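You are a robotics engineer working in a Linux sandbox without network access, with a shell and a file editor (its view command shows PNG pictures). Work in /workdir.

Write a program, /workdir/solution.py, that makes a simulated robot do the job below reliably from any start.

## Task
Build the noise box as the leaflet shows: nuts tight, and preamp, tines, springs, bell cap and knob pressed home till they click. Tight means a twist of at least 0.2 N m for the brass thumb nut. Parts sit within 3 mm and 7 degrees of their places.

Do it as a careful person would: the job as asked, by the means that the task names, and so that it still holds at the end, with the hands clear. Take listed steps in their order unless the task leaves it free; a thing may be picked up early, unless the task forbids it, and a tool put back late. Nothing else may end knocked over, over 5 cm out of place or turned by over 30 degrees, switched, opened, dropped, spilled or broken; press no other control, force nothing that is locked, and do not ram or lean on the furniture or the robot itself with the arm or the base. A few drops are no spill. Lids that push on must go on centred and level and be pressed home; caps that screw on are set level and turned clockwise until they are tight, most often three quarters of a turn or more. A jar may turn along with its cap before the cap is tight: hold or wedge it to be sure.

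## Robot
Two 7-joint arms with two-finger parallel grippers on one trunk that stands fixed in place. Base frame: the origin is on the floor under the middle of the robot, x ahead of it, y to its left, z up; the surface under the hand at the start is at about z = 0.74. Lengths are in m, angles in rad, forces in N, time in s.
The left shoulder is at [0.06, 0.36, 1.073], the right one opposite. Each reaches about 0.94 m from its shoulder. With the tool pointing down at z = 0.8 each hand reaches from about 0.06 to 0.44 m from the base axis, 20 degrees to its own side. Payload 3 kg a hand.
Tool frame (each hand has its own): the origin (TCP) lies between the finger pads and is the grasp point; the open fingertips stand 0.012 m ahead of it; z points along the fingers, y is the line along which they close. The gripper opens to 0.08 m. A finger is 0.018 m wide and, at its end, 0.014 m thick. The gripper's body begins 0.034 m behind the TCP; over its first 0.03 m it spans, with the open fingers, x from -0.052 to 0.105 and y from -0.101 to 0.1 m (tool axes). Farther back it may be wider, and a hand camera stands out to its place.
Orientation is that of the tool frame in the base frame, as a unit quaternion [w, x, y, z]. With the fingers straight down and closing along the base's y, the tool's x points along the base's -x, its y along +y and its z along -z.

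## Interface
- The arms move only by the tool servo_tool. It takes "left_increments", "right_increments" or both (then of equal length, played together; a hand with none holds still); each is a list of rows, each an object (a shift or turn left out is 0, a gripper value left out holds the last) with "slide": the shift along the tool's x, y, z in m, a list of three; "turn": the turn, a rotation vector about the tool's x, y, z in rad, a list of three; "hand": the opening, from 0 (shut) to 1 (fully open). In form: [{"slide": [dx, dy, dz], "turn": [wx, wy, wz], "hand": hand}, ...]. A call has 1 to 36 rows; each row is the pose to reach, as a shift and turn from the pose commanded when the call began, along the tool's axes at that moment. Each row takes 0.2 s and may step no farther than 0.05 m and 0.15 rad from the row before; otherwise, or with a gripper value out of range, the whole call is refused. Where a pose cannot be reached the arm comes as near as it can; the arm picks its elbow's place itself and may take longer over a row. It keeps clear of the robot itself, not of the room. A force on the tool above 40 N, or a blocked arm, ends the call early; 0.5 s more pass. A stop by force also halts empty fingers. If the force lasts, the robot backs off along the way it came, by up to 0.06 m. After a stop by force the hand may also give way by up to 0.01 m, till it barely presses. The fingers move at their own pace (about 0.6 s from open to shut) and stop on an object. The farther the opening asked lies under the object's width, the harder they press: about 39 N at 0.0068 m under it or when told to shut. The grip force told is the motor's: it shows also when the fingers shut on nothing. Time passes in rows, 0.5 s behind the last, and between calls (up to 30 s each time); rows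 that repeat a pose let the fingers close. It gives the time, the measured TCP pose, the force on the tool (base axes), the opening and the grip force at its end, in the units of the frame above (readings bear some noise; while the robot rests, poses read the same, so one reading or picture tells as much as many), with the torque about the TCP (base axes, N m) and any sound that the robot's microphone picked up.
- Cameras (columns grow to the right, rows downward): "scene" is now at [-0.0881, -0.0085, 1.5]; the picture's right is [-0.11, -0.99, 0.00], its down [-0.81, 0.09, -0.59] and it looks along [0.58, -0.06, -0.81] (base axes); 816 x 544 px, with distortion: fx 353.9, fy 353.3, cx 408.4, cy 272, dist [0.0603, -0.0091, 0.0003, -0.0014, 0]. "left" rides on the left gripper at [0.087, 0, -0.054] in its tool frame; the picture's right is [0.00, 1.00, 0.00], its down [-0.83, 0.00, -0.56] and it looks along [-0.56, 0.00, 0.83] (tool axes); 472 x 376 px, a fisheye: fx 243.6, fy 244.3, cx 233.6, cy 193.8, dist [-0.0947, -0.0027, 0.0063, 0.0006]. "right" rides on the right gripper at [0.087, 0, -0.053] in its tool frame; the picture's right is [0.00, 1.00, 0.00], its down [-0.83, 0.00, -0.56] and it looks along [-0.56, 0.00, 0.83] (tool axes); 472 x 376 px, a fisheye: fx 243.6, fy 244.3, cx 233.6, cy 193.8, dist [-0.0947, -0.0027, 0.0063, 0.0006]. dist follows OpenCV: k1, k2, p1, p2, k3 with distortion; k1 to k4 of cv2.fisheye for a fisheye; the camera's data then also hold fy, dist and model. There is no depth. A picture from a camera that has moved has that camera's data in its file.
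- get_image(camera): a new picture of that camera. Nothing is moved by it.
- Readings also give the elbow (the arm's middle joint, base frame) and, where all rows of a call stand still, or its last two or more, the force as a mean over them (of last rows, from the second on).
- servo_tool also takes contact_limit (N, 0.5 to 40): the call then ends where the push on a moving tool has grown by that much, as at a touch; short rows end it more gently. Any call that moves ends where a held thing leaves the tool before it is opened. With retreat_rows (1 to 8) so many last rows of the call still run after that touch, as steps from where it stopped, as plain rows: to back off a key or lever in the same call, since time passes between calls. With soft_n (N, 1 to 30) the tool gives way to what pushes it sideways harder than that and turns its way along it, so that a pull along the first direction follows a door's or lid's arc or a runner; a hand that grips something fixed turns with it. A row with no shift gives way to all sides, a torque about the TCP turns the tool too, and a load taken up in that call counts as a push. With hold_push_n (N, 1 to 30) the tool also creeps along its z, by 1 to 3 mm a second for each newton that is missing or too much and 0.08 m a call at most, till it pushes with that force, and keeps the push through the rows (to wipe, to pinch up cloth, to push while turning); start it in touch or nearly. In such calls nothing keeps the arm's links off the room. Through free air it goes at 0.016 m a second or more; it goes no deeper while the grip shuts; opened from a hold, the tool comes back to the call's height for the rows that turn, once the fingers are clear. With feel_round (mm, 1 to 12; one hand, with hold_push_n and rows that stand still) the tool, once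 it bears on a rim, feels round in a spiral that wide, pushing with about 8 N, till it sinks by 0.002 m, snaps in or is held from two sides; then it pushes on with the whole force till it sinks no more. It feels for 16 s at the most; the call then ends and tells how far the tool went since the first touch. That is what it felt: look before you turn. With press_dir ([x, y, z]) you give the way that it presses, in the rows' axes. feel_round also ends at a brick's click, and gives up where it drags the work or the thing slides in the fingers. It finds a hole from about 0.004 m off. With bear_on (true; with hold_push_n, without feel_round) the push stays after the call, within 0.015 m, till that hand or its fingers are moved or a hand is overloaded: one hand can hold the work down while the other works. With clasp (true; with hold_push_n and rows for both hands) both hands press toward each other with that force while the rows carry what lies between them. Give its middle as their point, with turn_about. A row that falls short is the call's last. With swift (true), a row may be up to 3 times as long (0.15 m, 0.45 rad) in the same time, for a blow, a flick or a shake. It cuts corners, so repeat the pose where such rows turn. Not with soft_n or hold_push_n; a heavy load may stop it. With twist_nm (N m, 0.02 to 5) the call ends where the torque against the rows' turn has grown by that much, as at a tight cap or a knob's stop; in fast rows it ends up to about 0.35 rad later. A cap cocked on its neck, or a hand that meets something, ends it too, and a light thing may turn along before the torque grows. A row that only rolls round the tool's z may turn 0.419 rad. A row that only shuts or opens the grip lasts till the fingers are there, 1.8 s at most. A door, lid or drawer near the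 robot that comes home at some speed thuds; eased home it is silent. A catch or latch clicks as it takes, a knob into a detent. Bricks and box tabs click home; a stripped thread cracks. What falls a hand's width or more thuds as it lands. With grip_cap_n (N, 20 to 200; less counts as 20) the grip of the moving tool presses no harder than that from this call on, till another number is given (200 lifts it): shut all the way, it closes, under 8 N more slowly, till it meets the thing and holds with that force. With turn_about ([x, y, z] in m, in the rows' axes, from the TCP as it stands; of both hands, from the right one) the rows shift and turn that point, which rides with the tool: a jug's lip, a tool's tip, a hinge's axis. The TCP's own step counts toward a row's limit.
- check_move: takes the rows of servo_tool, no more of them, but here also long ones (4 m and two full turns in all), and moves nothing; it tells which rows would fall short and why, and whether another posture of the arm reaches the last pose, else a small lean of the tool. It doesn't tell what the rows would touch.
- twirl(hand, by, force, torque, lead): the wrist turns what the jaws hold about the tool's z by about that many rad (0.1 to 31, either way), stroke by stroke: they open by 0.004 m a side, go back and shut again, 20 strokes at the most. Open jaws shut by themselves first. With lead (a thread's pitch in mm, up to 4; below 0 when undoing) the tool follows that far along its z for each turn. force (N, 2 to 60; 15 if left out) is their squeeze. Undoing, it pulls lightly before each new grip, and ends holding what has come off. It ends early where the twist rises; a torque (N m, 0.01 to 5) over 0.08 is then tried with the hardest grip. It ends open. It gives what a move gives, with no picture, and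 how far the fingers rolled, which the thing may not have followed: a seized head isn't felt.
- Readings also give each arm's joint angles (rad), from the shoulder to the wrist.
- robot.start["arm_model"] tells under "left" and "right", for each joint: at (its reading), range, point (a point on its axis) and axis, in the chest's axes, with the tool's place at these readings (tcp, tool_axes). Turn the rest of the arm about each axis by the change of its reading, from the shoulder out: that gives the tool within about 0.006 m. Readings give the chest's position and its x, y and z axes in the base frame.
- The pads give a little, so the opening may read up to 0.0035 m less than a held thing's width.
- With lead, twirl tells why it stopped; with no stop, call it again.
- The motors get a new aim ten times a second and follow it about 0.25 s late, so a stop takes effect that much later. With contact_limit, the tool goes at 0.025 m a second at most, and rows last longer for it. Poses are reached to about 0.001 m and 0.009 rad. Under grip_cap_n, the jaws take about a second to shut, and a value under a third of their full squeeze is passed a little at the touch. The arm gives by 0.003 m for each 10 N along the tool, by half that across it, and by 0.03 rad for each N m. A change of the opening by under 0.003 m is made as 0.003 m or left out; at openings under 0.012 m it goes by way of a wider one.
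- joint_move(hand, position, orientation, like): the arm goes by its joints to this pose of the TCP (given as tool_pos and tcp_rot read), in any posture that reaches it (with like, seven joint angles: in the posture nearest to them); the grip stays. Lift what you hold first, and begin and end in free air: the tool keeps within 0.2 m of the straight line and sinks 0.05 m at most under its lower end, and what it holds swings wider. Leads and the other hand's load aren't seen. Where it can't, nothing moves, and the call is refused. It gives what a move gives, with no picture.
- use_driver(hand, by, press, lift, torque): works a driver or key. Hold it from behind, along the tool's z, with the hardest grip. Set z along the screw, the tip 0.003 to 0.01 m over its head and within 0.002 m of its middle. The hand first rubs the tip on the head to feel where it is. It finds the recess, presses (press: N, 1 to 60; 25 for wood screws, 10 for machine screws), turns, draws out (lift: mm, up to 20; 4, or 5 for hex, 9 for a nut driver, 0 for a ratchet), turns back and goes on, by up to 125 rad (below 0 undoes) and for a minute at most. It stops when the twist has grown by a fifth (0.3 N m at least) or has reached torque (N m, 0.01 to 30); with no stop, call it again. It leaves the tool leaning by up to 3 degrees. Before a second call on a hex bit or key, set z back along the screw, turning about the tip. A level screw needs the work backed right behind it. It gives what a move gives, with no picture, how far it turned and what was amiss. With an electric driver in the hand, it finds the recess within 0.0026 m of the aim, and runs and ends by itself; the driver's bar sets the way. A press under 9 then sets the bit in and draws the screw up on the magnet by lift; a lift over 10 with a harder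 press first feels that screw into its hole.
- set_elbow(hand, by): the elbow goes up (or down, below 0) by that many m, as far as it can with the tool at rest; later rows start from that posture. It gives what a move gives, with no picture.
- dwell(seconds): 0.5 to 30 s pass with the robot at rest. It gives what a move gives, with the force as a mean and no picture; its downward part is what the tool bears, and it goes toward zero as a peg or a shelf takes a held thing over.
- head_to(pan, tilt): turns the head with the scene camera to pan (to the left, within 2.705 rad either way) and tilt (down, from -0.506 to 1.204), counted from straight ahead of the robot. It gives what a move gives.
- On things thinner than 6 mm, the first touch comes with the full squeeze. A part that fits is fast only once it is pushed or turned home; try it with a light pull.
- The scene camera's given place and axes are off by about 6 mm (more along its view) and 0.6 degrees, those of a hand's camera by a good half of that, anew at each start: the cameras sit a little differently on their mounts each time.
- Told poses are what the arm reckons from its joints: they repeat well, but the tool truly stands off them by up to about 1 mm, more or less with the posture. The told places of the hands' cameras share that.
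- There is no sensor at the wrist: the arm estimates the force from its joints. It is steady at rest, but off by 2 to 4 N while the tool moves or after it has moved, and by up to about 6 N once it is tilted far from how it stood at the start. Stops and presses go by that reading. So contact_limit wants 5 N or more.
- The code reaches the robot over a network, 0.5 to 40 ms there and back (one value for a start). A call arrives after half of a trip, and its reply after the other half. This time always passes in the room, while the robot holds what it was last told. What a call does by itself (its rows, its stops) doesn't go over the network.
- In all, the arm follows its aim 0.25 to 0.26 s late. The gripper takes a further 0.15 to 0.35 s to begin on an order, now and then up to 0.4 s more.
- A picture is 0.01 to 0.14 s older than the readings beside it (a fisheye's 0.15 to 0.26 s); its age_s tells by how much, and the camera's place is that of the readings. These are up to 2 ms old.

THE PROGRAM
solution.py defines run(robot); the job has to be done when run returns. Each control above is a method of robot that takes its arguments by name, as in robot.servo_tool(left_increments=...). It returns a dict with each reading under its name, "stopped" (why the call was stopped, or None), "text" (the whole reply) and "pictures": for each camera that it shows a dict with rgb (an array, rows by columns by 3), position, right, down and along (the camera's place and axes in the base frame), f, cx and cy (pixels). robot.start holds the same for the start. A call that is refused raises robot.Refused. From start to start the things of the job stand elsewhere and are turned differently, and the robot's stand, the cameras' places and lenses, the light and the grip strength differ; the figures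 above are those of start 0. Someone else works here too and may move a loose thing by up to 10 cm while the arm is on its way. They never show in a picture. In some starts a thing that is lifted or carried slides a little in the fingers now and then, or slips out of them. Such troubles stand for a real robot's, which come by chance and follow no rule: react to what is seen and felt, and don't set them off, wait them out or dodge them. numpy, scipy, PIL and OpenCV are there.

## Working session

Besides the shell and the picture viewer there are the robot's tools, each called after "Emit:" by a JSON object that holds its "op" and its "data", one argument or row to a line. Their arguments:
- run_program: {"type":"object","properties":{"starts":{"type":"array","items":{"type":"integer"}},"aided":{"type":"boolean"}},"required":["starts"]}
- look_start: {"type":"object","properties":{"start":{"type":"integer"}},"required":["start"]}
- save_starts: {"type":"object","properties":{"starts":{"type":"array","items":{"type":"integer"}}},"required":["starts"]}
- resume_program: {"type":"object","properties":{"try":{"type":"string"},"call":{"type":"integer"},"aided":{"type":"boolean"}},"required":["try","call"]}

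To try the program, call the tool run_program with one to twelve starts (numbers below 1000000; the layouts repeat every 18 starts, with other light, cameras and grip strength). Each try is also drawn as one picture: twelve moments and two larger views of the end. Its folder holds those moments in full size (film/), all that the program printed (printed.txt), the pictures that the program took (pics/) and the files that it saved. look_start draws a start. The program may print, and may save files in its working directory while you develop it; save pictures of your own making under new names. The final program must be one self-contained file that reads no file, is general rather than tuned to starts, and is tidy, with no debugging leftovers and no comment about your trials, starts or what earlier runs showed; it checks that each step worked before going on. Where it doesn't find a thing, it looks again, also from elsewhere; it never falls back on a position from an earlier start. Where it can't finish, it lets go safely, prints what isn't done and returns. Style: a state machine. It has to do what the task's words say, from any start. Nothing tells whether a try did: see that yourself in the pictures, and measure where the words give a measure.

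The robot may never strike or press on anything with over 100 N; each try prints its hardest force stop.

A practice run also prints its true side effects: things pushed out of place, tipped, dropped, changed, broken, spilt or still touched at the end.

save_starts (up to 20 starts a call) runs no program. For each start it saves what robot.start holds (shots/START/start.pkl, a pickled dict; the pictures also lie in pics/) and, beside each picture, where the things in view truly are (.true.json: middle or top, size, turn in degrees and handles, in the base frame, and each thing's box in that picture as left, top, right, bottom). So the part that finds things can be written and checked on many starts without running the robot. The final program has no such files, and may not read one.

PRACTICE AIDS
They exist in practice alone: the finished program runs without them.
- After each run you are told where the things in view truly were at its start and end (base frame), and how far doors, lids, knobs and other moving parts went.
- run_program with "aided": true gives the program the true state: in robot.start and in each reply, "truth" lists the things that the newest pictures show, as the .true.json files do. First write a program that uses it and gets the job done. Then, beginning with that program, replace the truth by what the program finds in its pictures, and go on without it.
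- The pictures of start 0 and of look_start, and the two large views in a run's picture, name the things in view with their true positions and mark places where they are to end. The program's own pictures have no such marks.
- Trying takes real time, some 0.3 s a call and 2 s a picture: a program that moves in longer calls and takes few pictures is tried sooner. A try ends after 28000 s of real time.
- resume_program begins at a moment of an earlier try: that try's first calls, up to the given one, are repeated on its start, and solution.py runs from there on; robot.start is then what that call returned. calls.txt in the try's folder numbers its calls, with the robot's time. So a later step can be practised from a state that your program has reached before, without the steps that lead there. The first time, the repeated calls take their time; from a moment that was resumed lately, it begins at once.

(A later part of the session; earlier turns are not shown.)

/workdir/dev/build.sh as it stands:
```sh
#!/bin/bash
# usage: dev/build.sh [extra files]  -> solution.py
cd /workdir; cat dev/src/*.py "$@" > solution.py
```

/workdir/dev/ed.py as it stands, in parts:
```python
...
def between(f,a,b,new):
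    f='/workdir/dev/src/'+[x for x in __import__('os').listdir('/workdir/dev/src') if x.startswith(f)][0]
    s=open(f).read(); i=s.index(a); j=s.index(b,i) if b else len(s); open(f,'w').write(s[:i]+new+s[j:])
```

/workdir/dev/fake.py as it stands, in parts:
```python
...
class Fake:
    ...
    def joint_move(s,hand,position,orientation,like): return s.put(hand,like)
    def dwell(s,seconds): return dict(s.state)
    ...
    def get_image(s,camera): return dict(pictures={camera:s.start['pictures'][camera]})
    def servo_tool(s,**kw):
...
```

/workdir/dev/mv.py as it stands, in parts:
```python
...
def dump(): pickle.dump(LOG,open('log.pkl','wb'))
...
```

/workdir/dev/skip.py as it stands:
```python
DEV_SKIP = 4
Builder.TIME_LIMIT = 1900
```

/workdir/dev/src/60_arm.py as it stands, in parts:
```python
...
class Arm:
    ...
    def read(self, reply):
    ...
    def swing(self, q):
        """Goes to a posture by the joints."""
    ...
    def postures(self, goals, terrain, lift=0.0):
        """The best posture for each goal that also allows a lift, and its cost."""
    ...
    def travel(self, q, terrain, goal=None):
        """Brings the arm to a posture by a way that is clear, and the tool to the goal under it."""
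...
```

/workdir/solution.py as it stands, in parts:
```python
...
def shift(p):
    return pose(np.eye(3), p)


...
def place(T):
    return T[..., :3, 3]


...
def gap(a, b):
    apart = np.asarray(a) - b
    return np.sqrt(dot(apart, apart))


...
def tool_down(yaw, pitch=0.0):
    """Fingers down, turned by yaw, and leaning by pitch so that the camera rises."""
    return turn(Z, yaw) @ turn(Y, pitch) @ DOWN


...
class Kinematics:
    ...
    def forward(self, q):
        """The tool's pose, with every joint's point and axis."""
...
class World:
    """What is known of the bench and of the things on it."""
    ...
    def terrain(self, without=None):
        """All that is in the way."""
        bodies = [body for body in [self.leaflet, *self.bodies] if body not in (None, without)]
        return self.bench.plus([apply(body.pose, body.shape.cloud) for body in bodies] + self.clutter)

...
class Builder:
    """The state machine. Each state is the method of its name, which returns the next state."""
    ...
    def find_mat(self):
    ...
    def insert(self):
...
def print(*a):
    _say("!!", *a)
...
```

```bash
cd /workdir; ls runs | tail -30; cat dev/lib.py; cat dev/fake.py
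```

```text
016_start199
016_start200
016_start203
016_start207
016_start211
016_start212
017_start217
017_start218
017_start219
017_start221
017_start223
017_start225
017_start229
017_start230
018_start235
018_start236
018_start237
018_start239
018_start241
018_start242
018_start243
018_start244
019_start253
019_start254
019_start255
019_start257
019_start259
019_start263
019_start264
019_start265
# loads the program's sources as a module for offline work
import sys,types,glob,pickle,os
def load(extra=()):
    m=types.ModuleType('sol'); sys.modules['sol']=m
    for f in sorted(glob.glob('/workdir/dev/src/*.py'))+list(extra):
        exec(compile(open(f).read(),f,'exec'),m.__dict__)
    return m
sol=load(); globals().update({k:v for k,v in sol.__dict__.items() if not k.startswith('__')})
np.set_printoptions(precision=3,suppress=True,linewidth=170)
def logs(run): return pickle.load(open(f'/workdir/runs/{run}/log.pkl','rb'))
def start(n): return pickle.load(open(f'/workdir/shots/{n%18}/start.pkl','rb'))
def save(name,rgb): cv2.imwrite('/workdir/tmp/'+name,np.ascontiguousarray(np.clip(rgb,0,255).astype(np.uint8)[...,::-1]))
def tile(ims,c,name):
    ims=list(ims); h=max(i.shape[0] for i in ims); w=max(i.shape[1] for i in ims)
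    ims=[np.pad(i,((0,h-i.shape[0]),(0,w-i.shape[1]),(0,0))) for i in ims]
    while len(ims)%c: ims.append(ims[0]*0)
    save(name,np.vstack([np.hstack(ims[k:k+c]) for k in range(0,len(ims),c)]))
def big(im,f): return cv2.resize(np.ascontiguousarray(im),None,fx=f,fy=f,interpolation=cv2.INTER_CUBIC)
RUNS={s:f'013_start{s}' for s in range(108,117)}; RUNS.update({s:f'014_start{s}' for s in [*range(117,126),131]})
def overlay(view,bodies,f=2,others=(),box=None):
    im=big(np.clip(view.image,0,255).astype(np.uint8),f).copy()
    for b in bodies:
        p,a,s=edge_samples(b,view,others)
        if len(p):
            for u,v in (view.project(apply(b.pose,p))+0.5)*f-0.5: cv2.circle(im,(int(round(u*16)),int(round(v*16))),14,(255,0,255),-1,cv2.LINE_AA,4)
    if box is not None:
        c,r=box; u,v=(view.project(c[None])[0]*f).astype(int); im=np.pad(im,((r,r),(r,r),(0,0))); u=np.clip(u,0,im.shape[1]-2*r); v=np.clip(v,0,im.shape[0]-2*r); im=im[v:v+2*r,u:u+2*r]
    return im[::-1,::-1]
def views_of(L,mounts,tag=None,side=None):
    return [View(l['picture'],mounts[l['side']],l['tool'],l['opening']) for l in L if l['side']!='scene' and (tag is None or l['tag'] in tag) and (side is None or l['side']==side)]
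def mounts_of(s):
    cal=pickle.load(open('/workdir/tmp/cal.pkl','rb')); M={k:Mount() for k in ('left','right')}
    for k in M: T=cal[s][0][k]; M[k].offset=np.r_[T[:3,3],rotation_vector(T[:3,:3])] if T.ndim==2 else T
    return M,cal[s][1][1]
def truth_of(L):
    d={}
    for l in L:
        for t in l.get('truth') or []: d[(t['name'],tuple(t['centre']))]=t
    return list(d.values())
def closeups(L,M):
    # (truth entry, views) for each close-up pair
    T=sorted(L[-1]['truth'] if L[-1]['tag']=='start' else truth_of(L),key=lambda t:t['centre'][1]); out=[]; i=0
    C=[l for l in L if l['tag'] not in ('survey','calib','leaflet','parked','start')]
    while i+1<len(C):
        a,b=C[i],C[i+1]
        if a['tag']==b['tag'] and abs(gap(place(a['tool']),place(b['tool']))-0.13)<0.015 and np.abs(a['tool'][:3,:3]-b['tool'][:3,:3]).max()<0.03:
            V=views_of([a,b],M); ray=V[0].told[:3,2]; mid=(place(V[0].told)+place(V[1].told))/2
            t=min((t for t in T if t['name']==a['tag']),key=lambda t:-unit(np.array(t['centre'])-mid)@ray); out.append((t,V)); i+=2
        else: i+=1
    return out
KINDS={'teal microphone puck':'puck','block battery':'battery','soundboard':'board','copper bell':'bell','green preamp block':'preamp','brass thumb nut':'nut','coil spring':'spring','red tine':'red','yellow tine':'yellow','orange tine':'orange','green tine':'green'}
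KIND={k.name:k for k in LOOSE}
def world_of(s):
    d=pickle.load(open(f'/workdir/tmp/world{s}.pkl','rb')); W=World(d['mat']); W.bench=Terrain.bench(d['mat'],True); W.case=Body(CASE.shape,d['case'],CASE); W.leaflet=Body(LEAFLET,d['leaflet'])
    W.clutter=d['clutter']; W.loose=[Body(KIND[n].shape,T,KIND[n]) for n,T in d['loose']]; M={k:Mount() for k in ('left','right')}
    for k in M: M[k].offset=d['mounts'][k]
    return W,M
import json
class Try:
    def __init__(s,name):
        s.dir=glob.glob(f'/workdir/runs/*{name}')[-1] if not os.path.isdir(f'/workdir/runs/{name}') else f'/workdir/runs/{name}'
        s.dir=sorted(glob.glob(f'/workdir/runs/*{name}'))[-1]; d=pickle.load(open(s.dir+'/snap.pkl','rb')); s.snaps={x['n']:x for x in d['snaps']}; s.clutter=d['clutter'] or []; s.start=d['start']
        s.M={k:Mount() for k in ('left','right')}; last=d['snaps'][-1]['world']
        F=sorted((f for f in glob.glob(s.dir+'/pics/*.png') if not f.endswith('scene.png') and '/000_' not in f),key=lambda f:int(os.path.basename(f).split('_')[0])); s.files={}; i=0
        for n,x in s.snaps.items():
            j=next((j for j in range(i,min(i+6,len(F))) if gap(json.load(open(F[j][:-3]+'json'))['position'],place(x['tool']@shift(EYE)))<0.0035),None)
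            if j is not None: s.files[n]=F[j]; i=j+1
        for k in s.M: s.M[k].offset=last['mounts'][k]; s.M[k].gain=last['gains'][k]
    def view(s,n):
        x=s.snaps[n]; f=s.files[n]
        p=json.load(open(f[:-3]+'json')); p['rgb']=cv2.imread(f)[...,::-1]; s.M[x['side']].gain=x['world']['gains'][x['side']]; v=View(p,s.M[x['side']],x['tool'],x['opening']); v.n=n; return v
    def world(s,n):
        d=s.snaps[n]['world']; W=World(d['mat']); W.bench=Terrain.bench(d['mat'],d['leaflet'] is not None); W.clutter=list(s.clutter) if d['leaflet'] is not None else []
        if d['case'] is not None: W.case=Body(CASE.shape,d['case'],CASE)
        if d['leaflet'] is not None: W.leaflet=Body(LEAFLET,d['leaflet'])
        W.loose=[Body(KIND[k].shape,T,KIND[k]) for k,T in d['loose']]; W.fitted=[Body(KIND[k].shape,T,KIND[k]) for k,T in d['fitted']]; return W
    def held(s,n):
        x=s.snaps[n]; k=JOBS[x['job']].kind
        return None if x['held'] is None else Body(k.shape,x['tool']@x['held'],k)
    def draw(s,n,f=1.3,box=None):
        W=s.world(n); h=s.held(n); B=W.bodies+[h]*(h is not None); im=np.ascontiguousarray(overlay(s.view(n),B,f,B,box)); cv2.putText(im,str(n),(3,14),0,.5,(255,255,0)); return im
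# stand-in for the robot with perfect perception: catches coding errors before a real try
import os,sys; os.makedirs('/tmp/fake',exist_ok=True); os.chdir('/tmp/fake'); sys.path.insert(0,'/workdir/dev')
from lib import *
import lib,time
S=lib.load(['/workdir/dev/log.py','/workdir/dev/skip.py']); globals().update({k:v for k,v in S.__dict__.items() if not k.startswith('_') and k not in('print','run')})
class Fake:
    class Refused(Exception): pass
    def __init__(s,n): s.start=start(n); s.state=dict(s.start); s.K={k:Kinematics(s.start,k) for k in ('left','right')}; s.turned=0
    def put(s,side,q,**kw):
        T=s.K[side].forward(np.array([q]))[0][0]; x,y,z,w=Rotation.from_matrix(T[:3,:3]).as_quat()
        s.state.update({side+'_tool_pos':list(T[:3,3]),side+'_tcp_rot':[w,x,y,z],side+'_joint angles':list(q),'stopped':None}); return dict(s.state,**kw)
    def joint_move(s,hand,position,orientation,like): return s.put(hand,like)
    def dwell(s,seconds): return dict(s.state)
    def twirl(s,hand,**kw): s.turned=0; return dict(s.state,stopped='the twist at the wrist rose to the torque asked for')
    def get_image(s,camera): return dict(pictures={camera:s.start['pictures'][camera]})
    def servo_tool(s,**kw):
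        side='left' if 'left_increments' in kw else 'right'; rows=kw[side+'_increments']; r=rows[-1]; q=np.array([s.state[side+'_joint angles']]); B=S._S['B']
        assert 1<=len(rows)<=36; P=np.array([[0]*6]+[[*x.get('slide',[0,0,0]),*x.get('turn',[0,0,0])] for x in rows]); D=np.diff(P,axis=0)
        assert gap(D[:,:3],0).max()<=.05 and (gap(D[:,3:],0).max()<=.15 or (np.abs(D[:,:5]).max()==0 and np.abs(D[:,5]).max()<=.419)),D
        r=dict(r,hand=rows[0]['hand']) if 'hand' in rows[0] else r
        if 'hand' in r: s.state[side+'_opening']=r['hand']*0.08 or (0.024 if S._S['state']=='TIGHTEN' else S._S['w']-.001)
        if 'turn' in r and 'slide' not in r:
            q[0,6]+=r['turn'][2]*s.K[side].roll_sense; assert s.K[side].low[6]<q[0,6]<s.K[side].high[6]; s.turned+=max(r['turn'][2],0); return s.put(side,q[0],stopped='the torque grew' if S._S['B'].turned>37 and 'twist_nm' in kw else None)
        T=s.K[side].forward(q)[0]@pose(rotation(r.get('turn',[0,0,0])),r.get('slide',[0,0,0])); q,ok=s.K[side].solve(T,q,False)
        if not ok[0]: S._say('UNREACHABLE')
        return s.put(side,q[0],heard='snap' if 'hold_push_n' in kw else None)
n=int(sys.argv[1]); d=pickle.load(open(f'/workdir/tmp/world{n}.pkl','rb')); KIND={k.name:k for k in LOOSE}
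Builder.find_mat=lambda B:d['mat']
World.find_box=lambda W,v:W.move_box(d['case'])
def explore(W,v): W.bench=Terrain.bench(d['mat'],True); W.leaflet=Body(LEAFLET,d['leaflet']); W.clutter=d['clutter']; W.loose=[Body(KIND[k].shape,T,KIND[k]) for k,T in d['loose']]
World.explore=explore; S.calibrate=lambda *a:1.0; S.refine=lambda *a,**k:1.0; S.fit_in_hand=lambda *a:None; World.review=lambda *a:None; World.find=lambda *a:None
Finder.locate=lambda F,seed,hints=():(Body(F.shape,hints[0],F.kind),2.0)
S._wrap(S.__dict__,'plan_grasp',lambda g,*a:S._S.update(w=g and g.width))
S.run(Fake(n))
```

```bash
cd /workdir; sed -n 1,75p runs/019_start253/log.txt | cut -c1-190; ls runs/019_start253; head -5 runs/019_start253/calls.txt | cut -c1-200; grep -n -i -A2 "tighten" runs/019_start253/log.txt | head -20 | cut -c1-150
```

```text
   0      0   SURVEY
  32     35     calib 0.78 (631.0,-190.1,748.8) (0.8,-1.5,-8.4,-0.2,0.2,0.0) 6
  73     84     calib 0.78 (631.4,-190.5,749.0) (0.3,1.4,5.9,-0.1,-0.1,-0.1) 8
  73     84     seen soundboard(-269,65,30)t0
  73     84     seen bell(240,-134,8)t0
  73     84     seen preamp(-155,-157,9)t0
  73     84     seen microphone puck(-24,-141,12)t0
  73     84     seen battery(-280,-45,9)t0
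  73     84     seen red tine(290,112,60)t0
  73     84     seen orange tine(170,112,55)t0
  73     84     seen yellow tine(370,112,50)t0
  73     84     seen green tine(209,111,46)t0
  73     84     seen blue tine(330,112,40)t0
  73     84     seen purple tine(250,112,35)t0
  73     84     seen thumb nut(-73,206,-2)t0
  73     84     seen thumb nut(165,170,-0)t19
  73     84     seen thumb nut(-261,-167,2)t54
  73     84     seen thumb nut(-387,-119,7)t0
  73     84     seen knob(425,-105,1)t91
  73     84     seen spring(444,135,-1)t91
  73     84     seen spring(302,30,30)t0
  73     84     seen spring(244,29,30)t0
  73     84     seen bell cap(370,-141,7)t0
  73     84     missing []
  73     84 == 3 soundboard
  73     84   LOCATE
  80    111     locate soundboard(-269,65,31)t0 m2.19 err(0.9,0.2,1.7) t0/0 v [76, 80]
  80    111   PICK
  80    111     grasp left c0.5 w18 lean 10/10 at(0,10,16) 
  83    119     track (0.69) d(-0.5,0.9,0.0) r(-0.0,-0.0,-0.2) 
  88    125     refine (0.78) d(-0.2,0.9,-0.2) r(0.0,0.0,-0.2) 
  92    130   CARRY
  95    134   ALIGN
  97    135     in hand (0.62,0.62) d(0.7,-0.3,0.1) r(0.3,0.2,0.2) err(1.5,-0.2,1.1) t0/0
  97    135   INSERT
 100    141      . servo_tool left {'contact_limit': 7} z0.8115 F(-0,-1,-1) o17.7 stopped in row 14 (left hand): the force on the tool changed by as muc  
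 100    141     lower 0.0275  left 1.6 off(-0.3,-0.5) 
 101    142      . servo_tool left {'hold_push_n': 14} z0.8114 F(-5,1,12) o18.0   
 102    143     press 14  left 1.6 off(0.4,-1.1) 
 104    147   VERIFY
 106    148     track (0.64) d(-0.3,-0.3,-0.0) r(-0.0,-0.0,0.3) 
 106    148     refine (0.81) d(0.6,-0.5,1.1) r(-0.1,0.0,-0.4) 
 106    148 == 4 thumb nut
 106    148   LOCATE
 113    158     locate thumb nut(-387,-119,7)t0 m2.12 err(0.6,-0.2,-0.0) t0/0 v [110, 113]
 113    158   PICK
 113    158     grasp left c0.3 w25 lean 0/0 at(0,0,16) 
 117    164     refine (0.79) d(0.1,-0.3,-0.0) r(0.0,0.0,-0.0) 
 121    169   CARRY
 123    172   ALIGN
 125    173     track (0.70) d(1.0,-1.5,0.1) r(0.0,-0.0,-0.9) 
 125    173     in hand (0.74,0.72) d(0.8,0.1,0.6) r(-0.0,-0.1,0.0) err(1.0,-1.1,0.0) t0/3
 128    175     track (0.71) d(0.0,0.4,0.1) r(0.0,-0.0,0.2) 
 128    175     in hand (0.71,0.71) d(-0.5,0.3,0.0) r(-0.0,-0.1,0.0) err(1.3,-0.4,0.0) t0/3
 128    175   INSERT
 131    178      . servo_tool left {'contact_limit': 7} z0.8261 F(1,0,-0) o24.2 stopped in row 5 (left hand): the force on the tool changed by as much  
 131    178     lower 0.0167  left 10.5 off(-0.4,0.1) 
 133    179     track (0.67) d(-0.1,-0.2,0.1) r(0.0,-0.0,-0.5) 
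 133    179     in hand (0.66,0.65) d(-0.0,-0.2,0.0) r(-0.0,-0.1,0.0) err(1.0,-0.6,0.5) t0/2
 134    180   INSERT
 137    183      . servo_tool left {'contact_limit': 7} z0.8272 F(0,1,0) o24.2 stopped in row 4 (left hand): the force on the tool changed by as much  
 137    183     lower 0.018  left 12.0 off(-0.2,0.0) 
 138    186      . servo_tool left {'hold_push_n': 10, 'feel_round': 2.5} z0.8158 F(-0,-0,1) o24.2 stopped in row 6 (left hand): it sank and bears again, or is held from  
 138    186     press 10 {'feel_round': 2.5} left 0.6 off(-2.5,0.4) 
 140    189   VERIFY
 142    190     track (0.83) d(0.3,1.1,0.1) r(-0.0,-0.0,0.9) 
 142    190     refine (0.74) d(-0.8,0.0,-0.2) r(0.0,-0.1,-0.0) 
 142    190     nuts [(0.808, 174.0)]
 142    190   TIGHTEN
 142    190     sweep left 4.9
 146    196     track (0.80) d(-0.3,0.8,0.2) r(0.0,-0.0,0.3) 
 162    255      . servo_tool left {'twist_nm': 0.25} z0.8103 F(3,-1,3) o23.9 stopped in row 11 (left hand): the torque grew by the amount asked; th  
 164    261      . servo_tool left {'twist_nm': 0.33} z0.8105 F(0,0,-1) o23.6 stopped in row 6 (left hand): the torque grew by the amount asked; the  
 168    265     track (0.84) d(-0.1,0.2,0.2) r(-0.0,-0.0,-0.2) 
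 168    265     refine (0.77) d(-0.6,0.7,1.0) r(0.1,-1.7,0.0) 
calls.txt
film
film.png
log.txt
pics
printed.txt
snap.pkl
solution.py
1 1.7 s joint_move
2 3.2 s joint_move
3 4.3 s dwell
4 4.3 s get_image
5 6.7 s joint_move
69: 142    190   TIGHTEN
70- 142    190     sweep left 4.9
71- 146    196     track (0.80) d(-0.3,0.8,0.2) r(0.0,-0.0,0.3) 
--
94: 197    305   TIGHTEN
95- 197    305     sweep right 1.1
96- 203    312     track (0.89) d(-0.1,-0.2,0.2) r(-0.0,-0.0,-0.1) 
```

```bash
cd /workdir; sed -n 155,168p runs/019_start253/calls.txt | cut -c1-200; cat > dev/x10.py <<'EOF'
import numpy as np, math
def run(robot):
    s="left"; L=open("log.txt","w",buffering=1)
    def say(*a): L.write(" ".join(str(x) for x in a)+"\n")
    def nut():
        r=robot.get_image(camera=s)
        return [(t["centre"][2],t["yaw"]) for t in r.get("truth",[]) if "nut" in t["name"] and t["centre"][2]>0.79]
    def show(tag,r): say(tag,"q7 %.3f"%r[s+"_joint angles"][6],"tz",r[s+"_torque"][2],"o",r[s+"_opening"],"g",r[s+"_gripper_force"],(r.get("stopped") or "")[:150],r.get("heard") or "",nut())
    def roll(a,o,step,**kw):
        n=math.ceil(abs(a)/step)
        return robot.servo_tool(left_increments=[{"hand":o/0.08}]+[{"turn":[0,0,a*(k+1)/n]} for k in range(n)],**kw)
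    r=robot.dwell(seconds=0.5); show("start",r); say(r["text"]); q0=r[s+"_joint angles"][6]
    for tw in (0.15,0.2,0.25,0.3,0.3,0.35,0.4,0.4,0.5,0.5,0.6,0.8,1.2):
        r=roll(1.5,0,0.1,twist_nm=tw,grip_cap_n=200); show("twist %.2f"%tw,r)
        if tw==0.3: say(r["text"][-900:])
        d=r[s+"_joint angles"][6]-q0
        r=roll(-abs(d),0.035,0.41); show("   back",r)
EOF
cp solution.py tmp/solution_019.py; cp dev/x10.py solution.py
```

```text
155 228.7 s servo_tool
156 232.6 s servo_tool
157 236.2 s servo_tool
158 240.2 s servo_tool
159 244.2 s servo_tool
160 247.9 s servo_tool
161 251.6 s servo_tool
162 255.1 s servo_tool
163 258.8 s servo_tool
164 261.4 s servo_tool
165 262.5 s servo_tool
166 264.1 s servo_tool
167 265.1 s dwell
168 265.2 s get_image
```

Emit:
{"op": "resume_program", "data": {
  "try": "019_start253",
  "call": 163,
  "aided": true
}}

```text
start 253: the program ran to its end; ended at 326 s after 54 calls; force stops 0; side effects: none; picture: runs/020_start253/film.png
truly, at the start (base frame, m): teal microphone puck middle [0.444, -0.166, 0.761], turned 106.0 degrees; block battery middle [0.541, 0.089, 0.757], turned -6.0 degrees; soundboard middle [0.65, 0.078, 0.778], turned -91.0 degrees; copper bell middle [0.452, -0.43, 0.758], turned -37.0 degrees; green preamp block middle [0.428, -0.036, 0.758], turned -59.0 degrees; brass thumb nut middle [0.466, 0.196, 0.756], turned 162.0 degrees; brass thumb nut middle [0.791, -0.118, 0.747], turned 35.0 degrees; brass thumb nut middle [0.418, 0.071, 0.752], turned -163.0 degrees; brass thumb nut middle [0.754, -0.355, 0.749], turned -159.0 degrees; coil spring middle [0.72, -0.633, 0.749], turned 101.0 degrees; coil spring middle [0.615, -0.433, 0.778], turned -89.0 degrees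; coil spring middle [0.615, -0.491, 0.778], turned -89.0 degrees; red tine middle [0.697, -0.48, 0.809], turned -95.0 degrees; orange tine middle [0.697, -0.36, 0.804], turned -92.0 degrees; yellow tine middle [0.697, -0.56, 0.799], turned -89.0 degrees; green tine middle [0.697, -0.4, 0.794], turned -94.0 degrees
truly, at the end (base frame, m): teal microphone puck middle [0.444, -0.166, 0.761], turned 106.0 degrees; block battery middle [0.541, 0.089, 0.757], turned -6.0 degrees; soundboard middle [0.63, -0.189, 0.81], turned -90.0 degrees; copper bell middle [0.452, -0.43, 0.758], turned -37.0 degrees; green preamp block middle [0.428, -0.036, 0.758], turned -59.0 degrees; brass thumb nut middle [0.575, -0.085, 0.802], turned 141.0 degrees; brass thumb nut middle [0.791, -0.118, 0.747], turned 35.0 degrees; brass thumb nut middle [0.418, 0.071, 0.751], turned -161.0 degrees; brass thumb nut middle [0.755, -0.355, 0.749], turned -159.0 degrees; coil spring middle [0.72, -0.633, 0.749], turned 101.0 degrees; coil spring middle [0.615, -0.433, 0.778], turned -89.0 degrees; coil spring middle [0.615, -0.491, 0.778], turned -89.0 degrees; red tine middle [0.697, -0.48, 0.809], turned -95.0 degrees; orange tine middle [0.697, -0.36, 0.804], turned -92.0 degrees; yellow tine middle [0.697, -0.56, 0.799], turned -89.0 degrees; green tine middle [0.697, -0.4, 0.794], turned -94.0 degrees
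```

```bash
cd /workdir; cat runs/020_start253/log.txt | cut -c1-330; cat runs/020_start253/printed.txt | tail -5 | cut -c1-300
```

```text
start q7 1.360 tz 0.0 o 0.035 g 0.1   [(0.802, 155.0)]
clock: 259.8
left_tool_pos: [0.5762, -0.0868, 0.8101]
left_tcp_rot: [0.002, -0.291, 0.957, 0.003]
left_contact_force: [0.5, 1.1, -1.4]
left_mean force: [0.58, 1.13, -1.23]
left_torque: [-0.16, 0.15, 0.0]
left_opening: 0.035
left_gripper_force: 0.1
left_joint angles: [0.644, 0.756, 0.08, 1.651, -0.091, 0.74, 1.36]
left_elbow: [0.2771, 0.1891, 1.246]
right_tool_pos: [0.4211, -0.5121, 1.3478]
right_tcp_rot: [0.203, -0.185, 0.952, -0.136]
right_contact_force: [2.4, 1.6, 0.2]
right_mean force: [2.4, 1.58, 0.25]
right_torque: [-0.13, 0.39, -0.18]
right_opening: 0.08
right_gripper_force: 0.1
right_joint angles: [-0.37, -0.752, -0.017, 2.203, -0.019, 1.197, -0.766]
right_elbow: [-0.0851, -0.3051, 1.3598]
chest position: [0.0001, 0.0001, 1.073]
chest axes: [[1.0, 0.0, 0.0], [0.0, 1.0, 0.0], [0.0, 0.0, 1.0]]
head pan, tilt: [-0.276, 0.855]
twist 0.15 q7 1.344 tz -0.02 o 0.0242 g 30.8 stopped in row 3 (left hand): the torque grew by the amount asked; the commanded pose is now the measured one  [(0.802, 159.0)]
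   back q7 1.360 tz 0.0 o 0.035 g 0.1   [(0.802, 159.0)]
twist 0.20 q7 1.333 tz 0.05 o 0.0236 g 31.0 stopped in row 3 (left hand): the torque grew by the amount asked; the commanded pose is now the measured one  [(0.802, 164.0)]
   back q7 1.354 tz 0.11 o 0.0347 g 0.2   [(0.802, 164.0)]
twist 0.25 q7 1.105 tz -0.09 o 0.0236 g 31.2 stopped in row 5 (left hand): the torque grew by the amount asked; the commanded pose is now the measured one  [(0.802, 153.0)]
   back q7 1.335 tz 0.1 o 0.0347 g 0.1   [(0.802, 153.0)]
twist 0.30 q7 1.052 tz 0.04 o 0.0236 g 30.8 stopped in row 5 (left hand): the torque grew by the amount asked; the commanded pose is now the measured one  [(0.802, 151.0)]
.8097]
left_tcp_rot: [0.002, -0.124, 0.992, 0.001]
left_contact_force: [0.7, 0.0, 0.4]
left_torque: [-0.14, 0.04, 0.04]
left_opening: 0.0236
left_gripper_force: 30.8
left_joint angles: [0.595, 0.757, 0.136, 1.658, -0.147, 0.735, 1.052]
left_elbow: [0.283, 0.1962, 1.2468]
right_tool_pos: [0.4211, -0.5121, 1.3478]
right_tcp_rot: [0.203, -0.185, 0.952, -0.136]
right_contact_force: [1.5, 0.8, 0.2]
right_torque: [-0.02, 0.27, -0.11]
right_opening: 0.08
right_gripper_force: 0.0
right_joint angles: [-0.37, -0.752, -0.017, 2.203, -0.019, 1.197, -0.766]
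right_elbow: [-0.0851, -0.3051, 1.3598]
left joints allow a turn about the tool's z of: [5.061, -1.571]
chest position: [0.0001, 0.0001, 1.073]
chest axes: [[1.0, 0.0, 0.0], [0.0, 1.0, 0.0], [0.0, 0.0, 1.0]]
head pan, tilt: [-0.276, 0.855]
stopped in row 5 (left hand): the torque grew by the amount asked; the commanded pose is now the measured one
   back q7 1.328 tz 0.13 o 0.0347 g 0.2   [(0.802, 151.0)]
twist 0.30 q7 0.984 tz -0.01 o 0.0236 g 31.2 stopped in row 6 (left hand): the torque grew by the amount asked; the commanded pose is now the measured one  [(0.802, 147.0)]
095]
left_tcp_rot: [0.002, -0.089, 0.996, 0.001]
left_contact_force: [1.8, -0.1, -1.0]
left_torque: [-0.06, 0.17, -0.01]
left_opening: 0.0236
left_gripper_force: 31.2
left_joint angles: [0.586, 0.757, 0.145, 1.66, -0.155, 0.735, 0.984]
left_elbow: [0.2839, 0.1968, 1.2467]
right_tool_pos: [0.4211, -0.512, 1.3478]
right_tcp_rot: [0.203, -0.185, 0.952, -0.136]
right_contact_force: [1.6, 0.8, 0.2]
right_torque: [-0.02, 0.27, -0.11]
right_opening: 0.08
right_gripper_force: 0.2
right_joint angles: [-0.37, -0.752, -0.017, 2.203, -0.019, 1.197, -0.766]
right_elbow: [-0.0851, -0.3051, 1.3598]
left joints allow a turn about the tool's z of: [5.061, -1.571]
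chest position: [0.0001, 0.0001, 1.073]
chest axes: [[1.0, 0.0, 0.0], [0.0, 1.0, 0.0], [0.0, 0.0, 1.0]]
head pan, tilt: [-0.276, 0.855]
stopped in row 6 (left hand): the torque grew by the amount asked; the commanded pose is now the measured one
   back q7 1.318 tz 0.05 o 0.0347 g 0.0   [(0.802, 147.0)]
twist 0.35 q7 0.944 tz 0.12 o 0.0236 g 30.9 stopped in row 7 (left hand): the torque grew by the amount asked; the commanded pose is now the measured one  [(0.802, 146.0)]
   back q7 1.307 tz 0.01 o 0.0347 g 0.1   [(0.802, 146.0)]
twist 0.40 q7 0.967 tz 0.01 o 0.0236 g 31.2 stopped in row 7 (left hand): the torque grew by the amount asked; the commanded pose is now the measured one  [(0.802, 146.0)]
   back q7 1.312 tz 0.07 o 0.0347 g 0.1   [(0.802, 146.0)]
twist 0.40 q7 0.906 tz 0.08 o 0.0239 g 30.9 stopped in row 7 (left hand): the torque grew by the amount asked; the commanded pose is now the measured one  [(0.802, 146.0)]
   back q7 1.307 tz 0.05 o 0.0347 g 0.1   [(0.802, 146.0)]
twist 0.50 q7 -0.019 tz 0.36 o 0.0236 g 30.8   [(0.802, 145.0)]
   back q7 1.190 tz 0.07 o 0.0347 g 0.1   [(0.802, 144.0)]
twist 0.50 q7 -0.140 tz 0.18 o 0.0242 g 31.2   [(0.802, 143.0)]
   back q7 1.192 tz 0.01 o 0.035 g 0.1   [(0.802, 143.0)]
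twist 0.60 q7 -0.134 tz 0.18 o 0.0239 g 31.3   [(0.802, 142.0)]
   back q7 1.190 tz 0.11 o 0.035 g 0.1   [(0.802, 142.0)]
twist 0.80 q7 -0.131 tz 0.43 o 0.0239 g 30.8   [(0.802, 141.0)]
   back q7 1.178 tz 0.12 o 0.035 g 0.0   [(0.802, 141.0)]
twist 1.20 q7 -0.147 tz 0.27 o 0.0239 g 31.1   [(0.802, 141.0)]
   back q7 1.187 tz 0.05 o 0.035 g 0.0   [(0.802, 141.0)]
```

```bash
cd /workdir; for s in 255 257 263 265; do echo == $s; grep -E "twist_nm|nuts|sweep" runs/019_start$s/log.txt | cut -c1-125 | sed 's/servo_tool//; s/stopped in //; s/(left hand)//; s/(right hand)//'; done
```

```text
== 255
 134    196     nuts [(0.808, 33.0)]
 134    196     sweep right 4.9
 142    214      .  right {'twist_nm': 0.25} z0.8107 F(-2,1,3) o24.1 row 3 : the torque grew
 144    220      .  right {'twist_nm': 0.33} z0.8106 F(-2,1,2) o24.4 row 12 : the torque gre
 154    251      .  right {'twist_nm': 0.25} z0.8109 F(-2,-1,2) o24.4 row 1 : the torque gre
 160    270      .  right {'twist_nm': 0.25} z0.8117 F(-1,0,1) o24.4 row 2 : the torque grew
 168    294      .  right {'twist_nm': 0.33} z0.8107 F(2,1,2) o23.8 row 6 : the torque grew 
 172    297     nuts [(0.802, 11.0)]
 211    346     nuts [(0.802, 11.0), (0.808, 94.0)]
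 211    346     sweep right 1.0
 223    364      .  right {'twist_nm': 0.25} z0.8109 F(0,1,2) o24.1 row 1 : the torque grew 
 231    380      .  right {'twist_nm': 0.25} z0.8114 F(-1,1,1) o24.8 row 1 : the torque grew
 237    391      .  right {'twist_nm': 0.25} z0.8117 F(-1,0,1) o24.8 row 1 : the torque grew
 239    395      .  right {'twist_nm': 0.33} z0.8116 F(-1,-1,2) o24.4 row 7 : the torque gre
 241    399      .  right {'twist_nm': 0.33} z0.8115 F(-2,0,2) o24.4 row 5 : the torque grew
 245    407      .  right {'twist_nm': 0.25} z0.8112 F(-1,-2,1) o24.4 row 2 : the torque gre
 255    426      .  right {'twist_nm': 0.25} z0.8109 F(-0,1,2) o24.4 row 4 : the torque grew
 265    446      .  right {'twist_nm': 0.25} z0.8109 F(0,-1,1) o23.8 row 4 : the torque grew
 273    462      .  right {'twist_nm': 0.25} z0.8105 F(-1,-1,2) o24.4 row 4 : the torque gre
 285    487      .  right {'twist_nm': 0.25} z0.8109 F(-1,-1,2) o24.4 row 4 : the torque gre
 307    531      .  right {'twist_nm': 0.33} z0.8109 F(-1,0,3) o23.8 row 6 : the torque grew
 311    534     nuts [(0.802, 11.0), (0.802, 75.0)]
== 257
 161    242     nuts [(0.808, 48.0)]
 161    242     sweep right 4.9
 181    308      .  right {'twist_nm': 0.25} z0.8108 F(2,-2,-1) o24.3 row 12 : the torque gr
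 183    314      .  right {'twist_nm': 0.33} z0.8104 F(-0,-1,1) o23.9 row 6 : the torque gre
 187    317     nuts [(0.802, 26.0)]
 216    356     nuts [(0.802, 26.0), (0.808, 23.0)]
 216    356     sweep left 1.6
 238    398      .  left {'twist_nm': 0.25} z0.8108 F(-2,-1,-0) o23.9 row 4 : the torque grew
 260    447      .  left {'twist_nm': 0.25} z0.8112 F(-1,0,-1) o23.9 row 5 : the torque grew 
 270    471      .  left {'twist_nm': 0.25} z0.8111 F(-1,1,1) o23.9 row 3 : the torque grew b
 272    474      .  left {'twist_nm': 0.33} z0.8111 F(1,0,-1) o23.9 row 4 : the torque grew b
 276    478     nuts [(0.802, 26.0), (0.802, 4.0)]
== 263
 132    186     nuts [(0.808, 55.0)]
 132    186     sweep right 4.9
 142    212      .  right {'twist_nm': 0.25} z0.8104 F(0,2,0) o24.3 row 4 : the torque grew 
 152    252      .  right {'twist_nm': 0.25} z0.8118 F(-0,-1,-1) o23.8 row 11 : the torque g
 156    264      .  right {'twist_nm': 0.25} z0.8094 F(-1,2,0) o24.3 row 4 : the torque grew
 160    274      .  right {'twist_nm': 0.25} z0.8092 F(-0,0,0) o24.3 row 6 : the torque grew
 162    281      .  right {'twist_nm': 0.33} z0.8091 F(-0,0,-1) o24.3 row 15 : the torque gr
 166    285     nuts [(0.802, 104.0)]
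 194    322     nuts [(0.802, 104.0), (0.808, 26.0)]
 194    322     sweep right 1.0
 208    344      .  right {'twist_nm': 0.25} z0.8114 F(1,1,-0) o24.0 row 2 : the torque grew
 280    484      .  right {'twist_nm': 0.33} z0.8119 F(2,3,-0) o23.8 row 10 : the torque gre
 284    487     nuts [(0.802, 104.0), (0.802, 2.0)]
== 265
 131    191     nuts [(0.808, 1.0)]
 131    191     sweep right 4.9
 151    258      .  right {'twist_nm': 0.25} z0.8102 F(0,-1,-0) o24.3 row 11 : the torque gr
 153    264      .  right {'twist_nm': 0.33} z0.8100 F(-2,-1,1) o23.8 row 7 : the torque gre
 157    267     nuts [(0.802, -25.0)]
 187    306     nuts [(0.802, -25.0), (0.808, 78.0)]
 187    306     sweep right 1.0
 200    328      .  right {'twist_nm': 0.25} z0.8102 F(-1,-1,0) o24.3 row 4 : the torque gre
 206    340      .  right {'twist_nm': 0.25} z0.8105 F(-1,2,0) o24.3 row 2 : the torque grew
 224    375      .  right {'twist_nm': 0.25} z0.8099 F(-1,0,0) o24.5 row 3 : the torque grew
 244    414      .  right {'twist_nm': 0.25} z0.8096 F(-1,-0,-1) o24.3 row 4 : the torque gr
 246    420      .  right {'twist_nm': 0.33} z0.8096 F(1,2,-1) o24.0 row 8 : the torque grew
 272    472      .  right {'twist_nm': 0.25} z0.8094 F(-2,1,-1) o24.0 row 4 : the torque gre
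 274    475      .  right {'twist_nm': 0.33} z0.8089 F(0,0,-0) o24.0 row 2 : the torque grew
 278    478     nuts [(0.802, -25.0), (0.802, 71.0)]
```

```bash
cd /workdir; cat dev/ed.py
python - <<'EOF'
import sys; sys.path.insert(0,'dev')
from ed import *
between('60','    def swing(self, q):','        x, y, z, w = Rotation','''    def swing(self, q):
        """Goes to a posture by the joints, in stages over which the tool keeps near a straight line."""
        tools = self.kinematics.forward(np.linspace(self.q, q, 21))[0]
        goal, path = tools[-1], place(tools)
        chord = np.linspace(path[0], path[-1], 21)
        if gap(path, chord).max() > 0.15 or chord[:, 2].min() - path[:, 2].min() > 0.03:
            self.swing((self.q + q) / 2)
            return self.swing(q)
''')
EOF
sed -n '/def swing/,/def back_out/p' dev/src/60_arm.py
cat > dev/x11.py <<'EOF'

import pickle, traceback
def run(robot):
    rng = np.random.default_rng(int(abs(robot.start["left_tool_pos"][0]) * 1e4 + abs(robot.start["right_tool_pos"][1]) * 1e5))
    rec = []
    class P:
        start, Refused = robot.start, robot.Refused
        def __getattr__(s, name):
            def call(**kw):
                if name != "joint_move": return getattr(robot, name)(**kw)
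                arm = [a for a in B.arms if a.side == kw["hand"]][0]; e = dict(side=arm.side, q0=arm.q, like=np.array(kw["like"]), other=arm.other.q); rec.append(e)
                try: r = robot.joint_move(**kw)
                except robot.Refused as x: e["refused"] = str(x); raise
                e.update(q=np.array(r[arm.side + "_joint angles"]), stopped=r.get("stopped"), clock=r["clock"]); return r
            return call
    B = Builder(P()); W = World(B.find_mat()); terrain = W.terrain()
    for k in range(400):
        if max(a.clock for a in B.arms) > 260: break
        arm = B.arms[k // 22 % 2]; arm.refused = []
        p = place(W.mat @ shift([rng.uniform(-0.45, 0.45), rng.uniform(-0.19, 0.15), rng.uniform(0.17, 0.24)]))
        tool = shift(p) @ tool_down(rng.uniform(0, math.tau), rng.choice([0, 0, 0.4, -0.4, 0.85, -0.85]))
        q, cost = arm.postures(tool[None], terrain, 0.0)
        if cost[0] > 6: continue
        try: arm.travel(q[0], terrain)
        except (Trouble, robot.Refused) as e:
            if "blocked" in str(e): break
    pickle.dump(dict(rec=rec, start={k: v for k, v in robot.start.items() if k != "pictures"}, mat=W.mat), open("jm.pkl", "wb")); print(len(rec))
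EOF
dev/build.sh dev/x11.py; python -c "import ast;ast.parse(open('solution.py').read())"
```

```text
def sub(f,a,b,n=1):
    f='/workdir/dev/src/'+[x for x in __import__('os').listdir('/workdir/dev/src') if x.startswith(f)][0]
    s=open(f).read(); assert s.count(a)>=1,(f,a); open(f,'w').write(s.replace(a,b,n))
def between(f,a,b,new):
    f='/workdir/dev/src/'+[x for x in __import__('os').listdir('/workdir/dev/src') if x.startswith(f)][0]
    s=open(f).read(); i=s.index(a); j=s.index(b,i) if b else len(s); open(f,'w').write(s[:i]+new+s[j:])
    def swing(self, q):
        """Goes to a posture by the joints, in stages over which the tool keeps near a straight line."""
        tools = self.kinematics.forward(np.linspace(self.q, q, 21))[0]
        goal, path = tools[-1], place(tools)
        chord = np.linspace(path[0], path[-1], 21)
        if gap(path, chord).max() > 0.15 or chord[:, 2].min() - path[:, 2].min() > 0.03:
            self.swing((self.q + q) / 2)
            return self.swing(q)
        x, y, z, w = Rotation.from_matrix(goal[:3, :3]).as_quat().tolist()
        try:
            self.read(self.robot.joint_move(hand=self.side, position=place(goal).tolist(),
                                            orientation=[w, x, y, z], like=q.tolist()))
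        except self.robot.Refused:
            self.refused.append(q)
            raise
        if self.stopped:
            raise Trouble(self.stopped)
        self.last_free = self.q

    def back_out(self):
```

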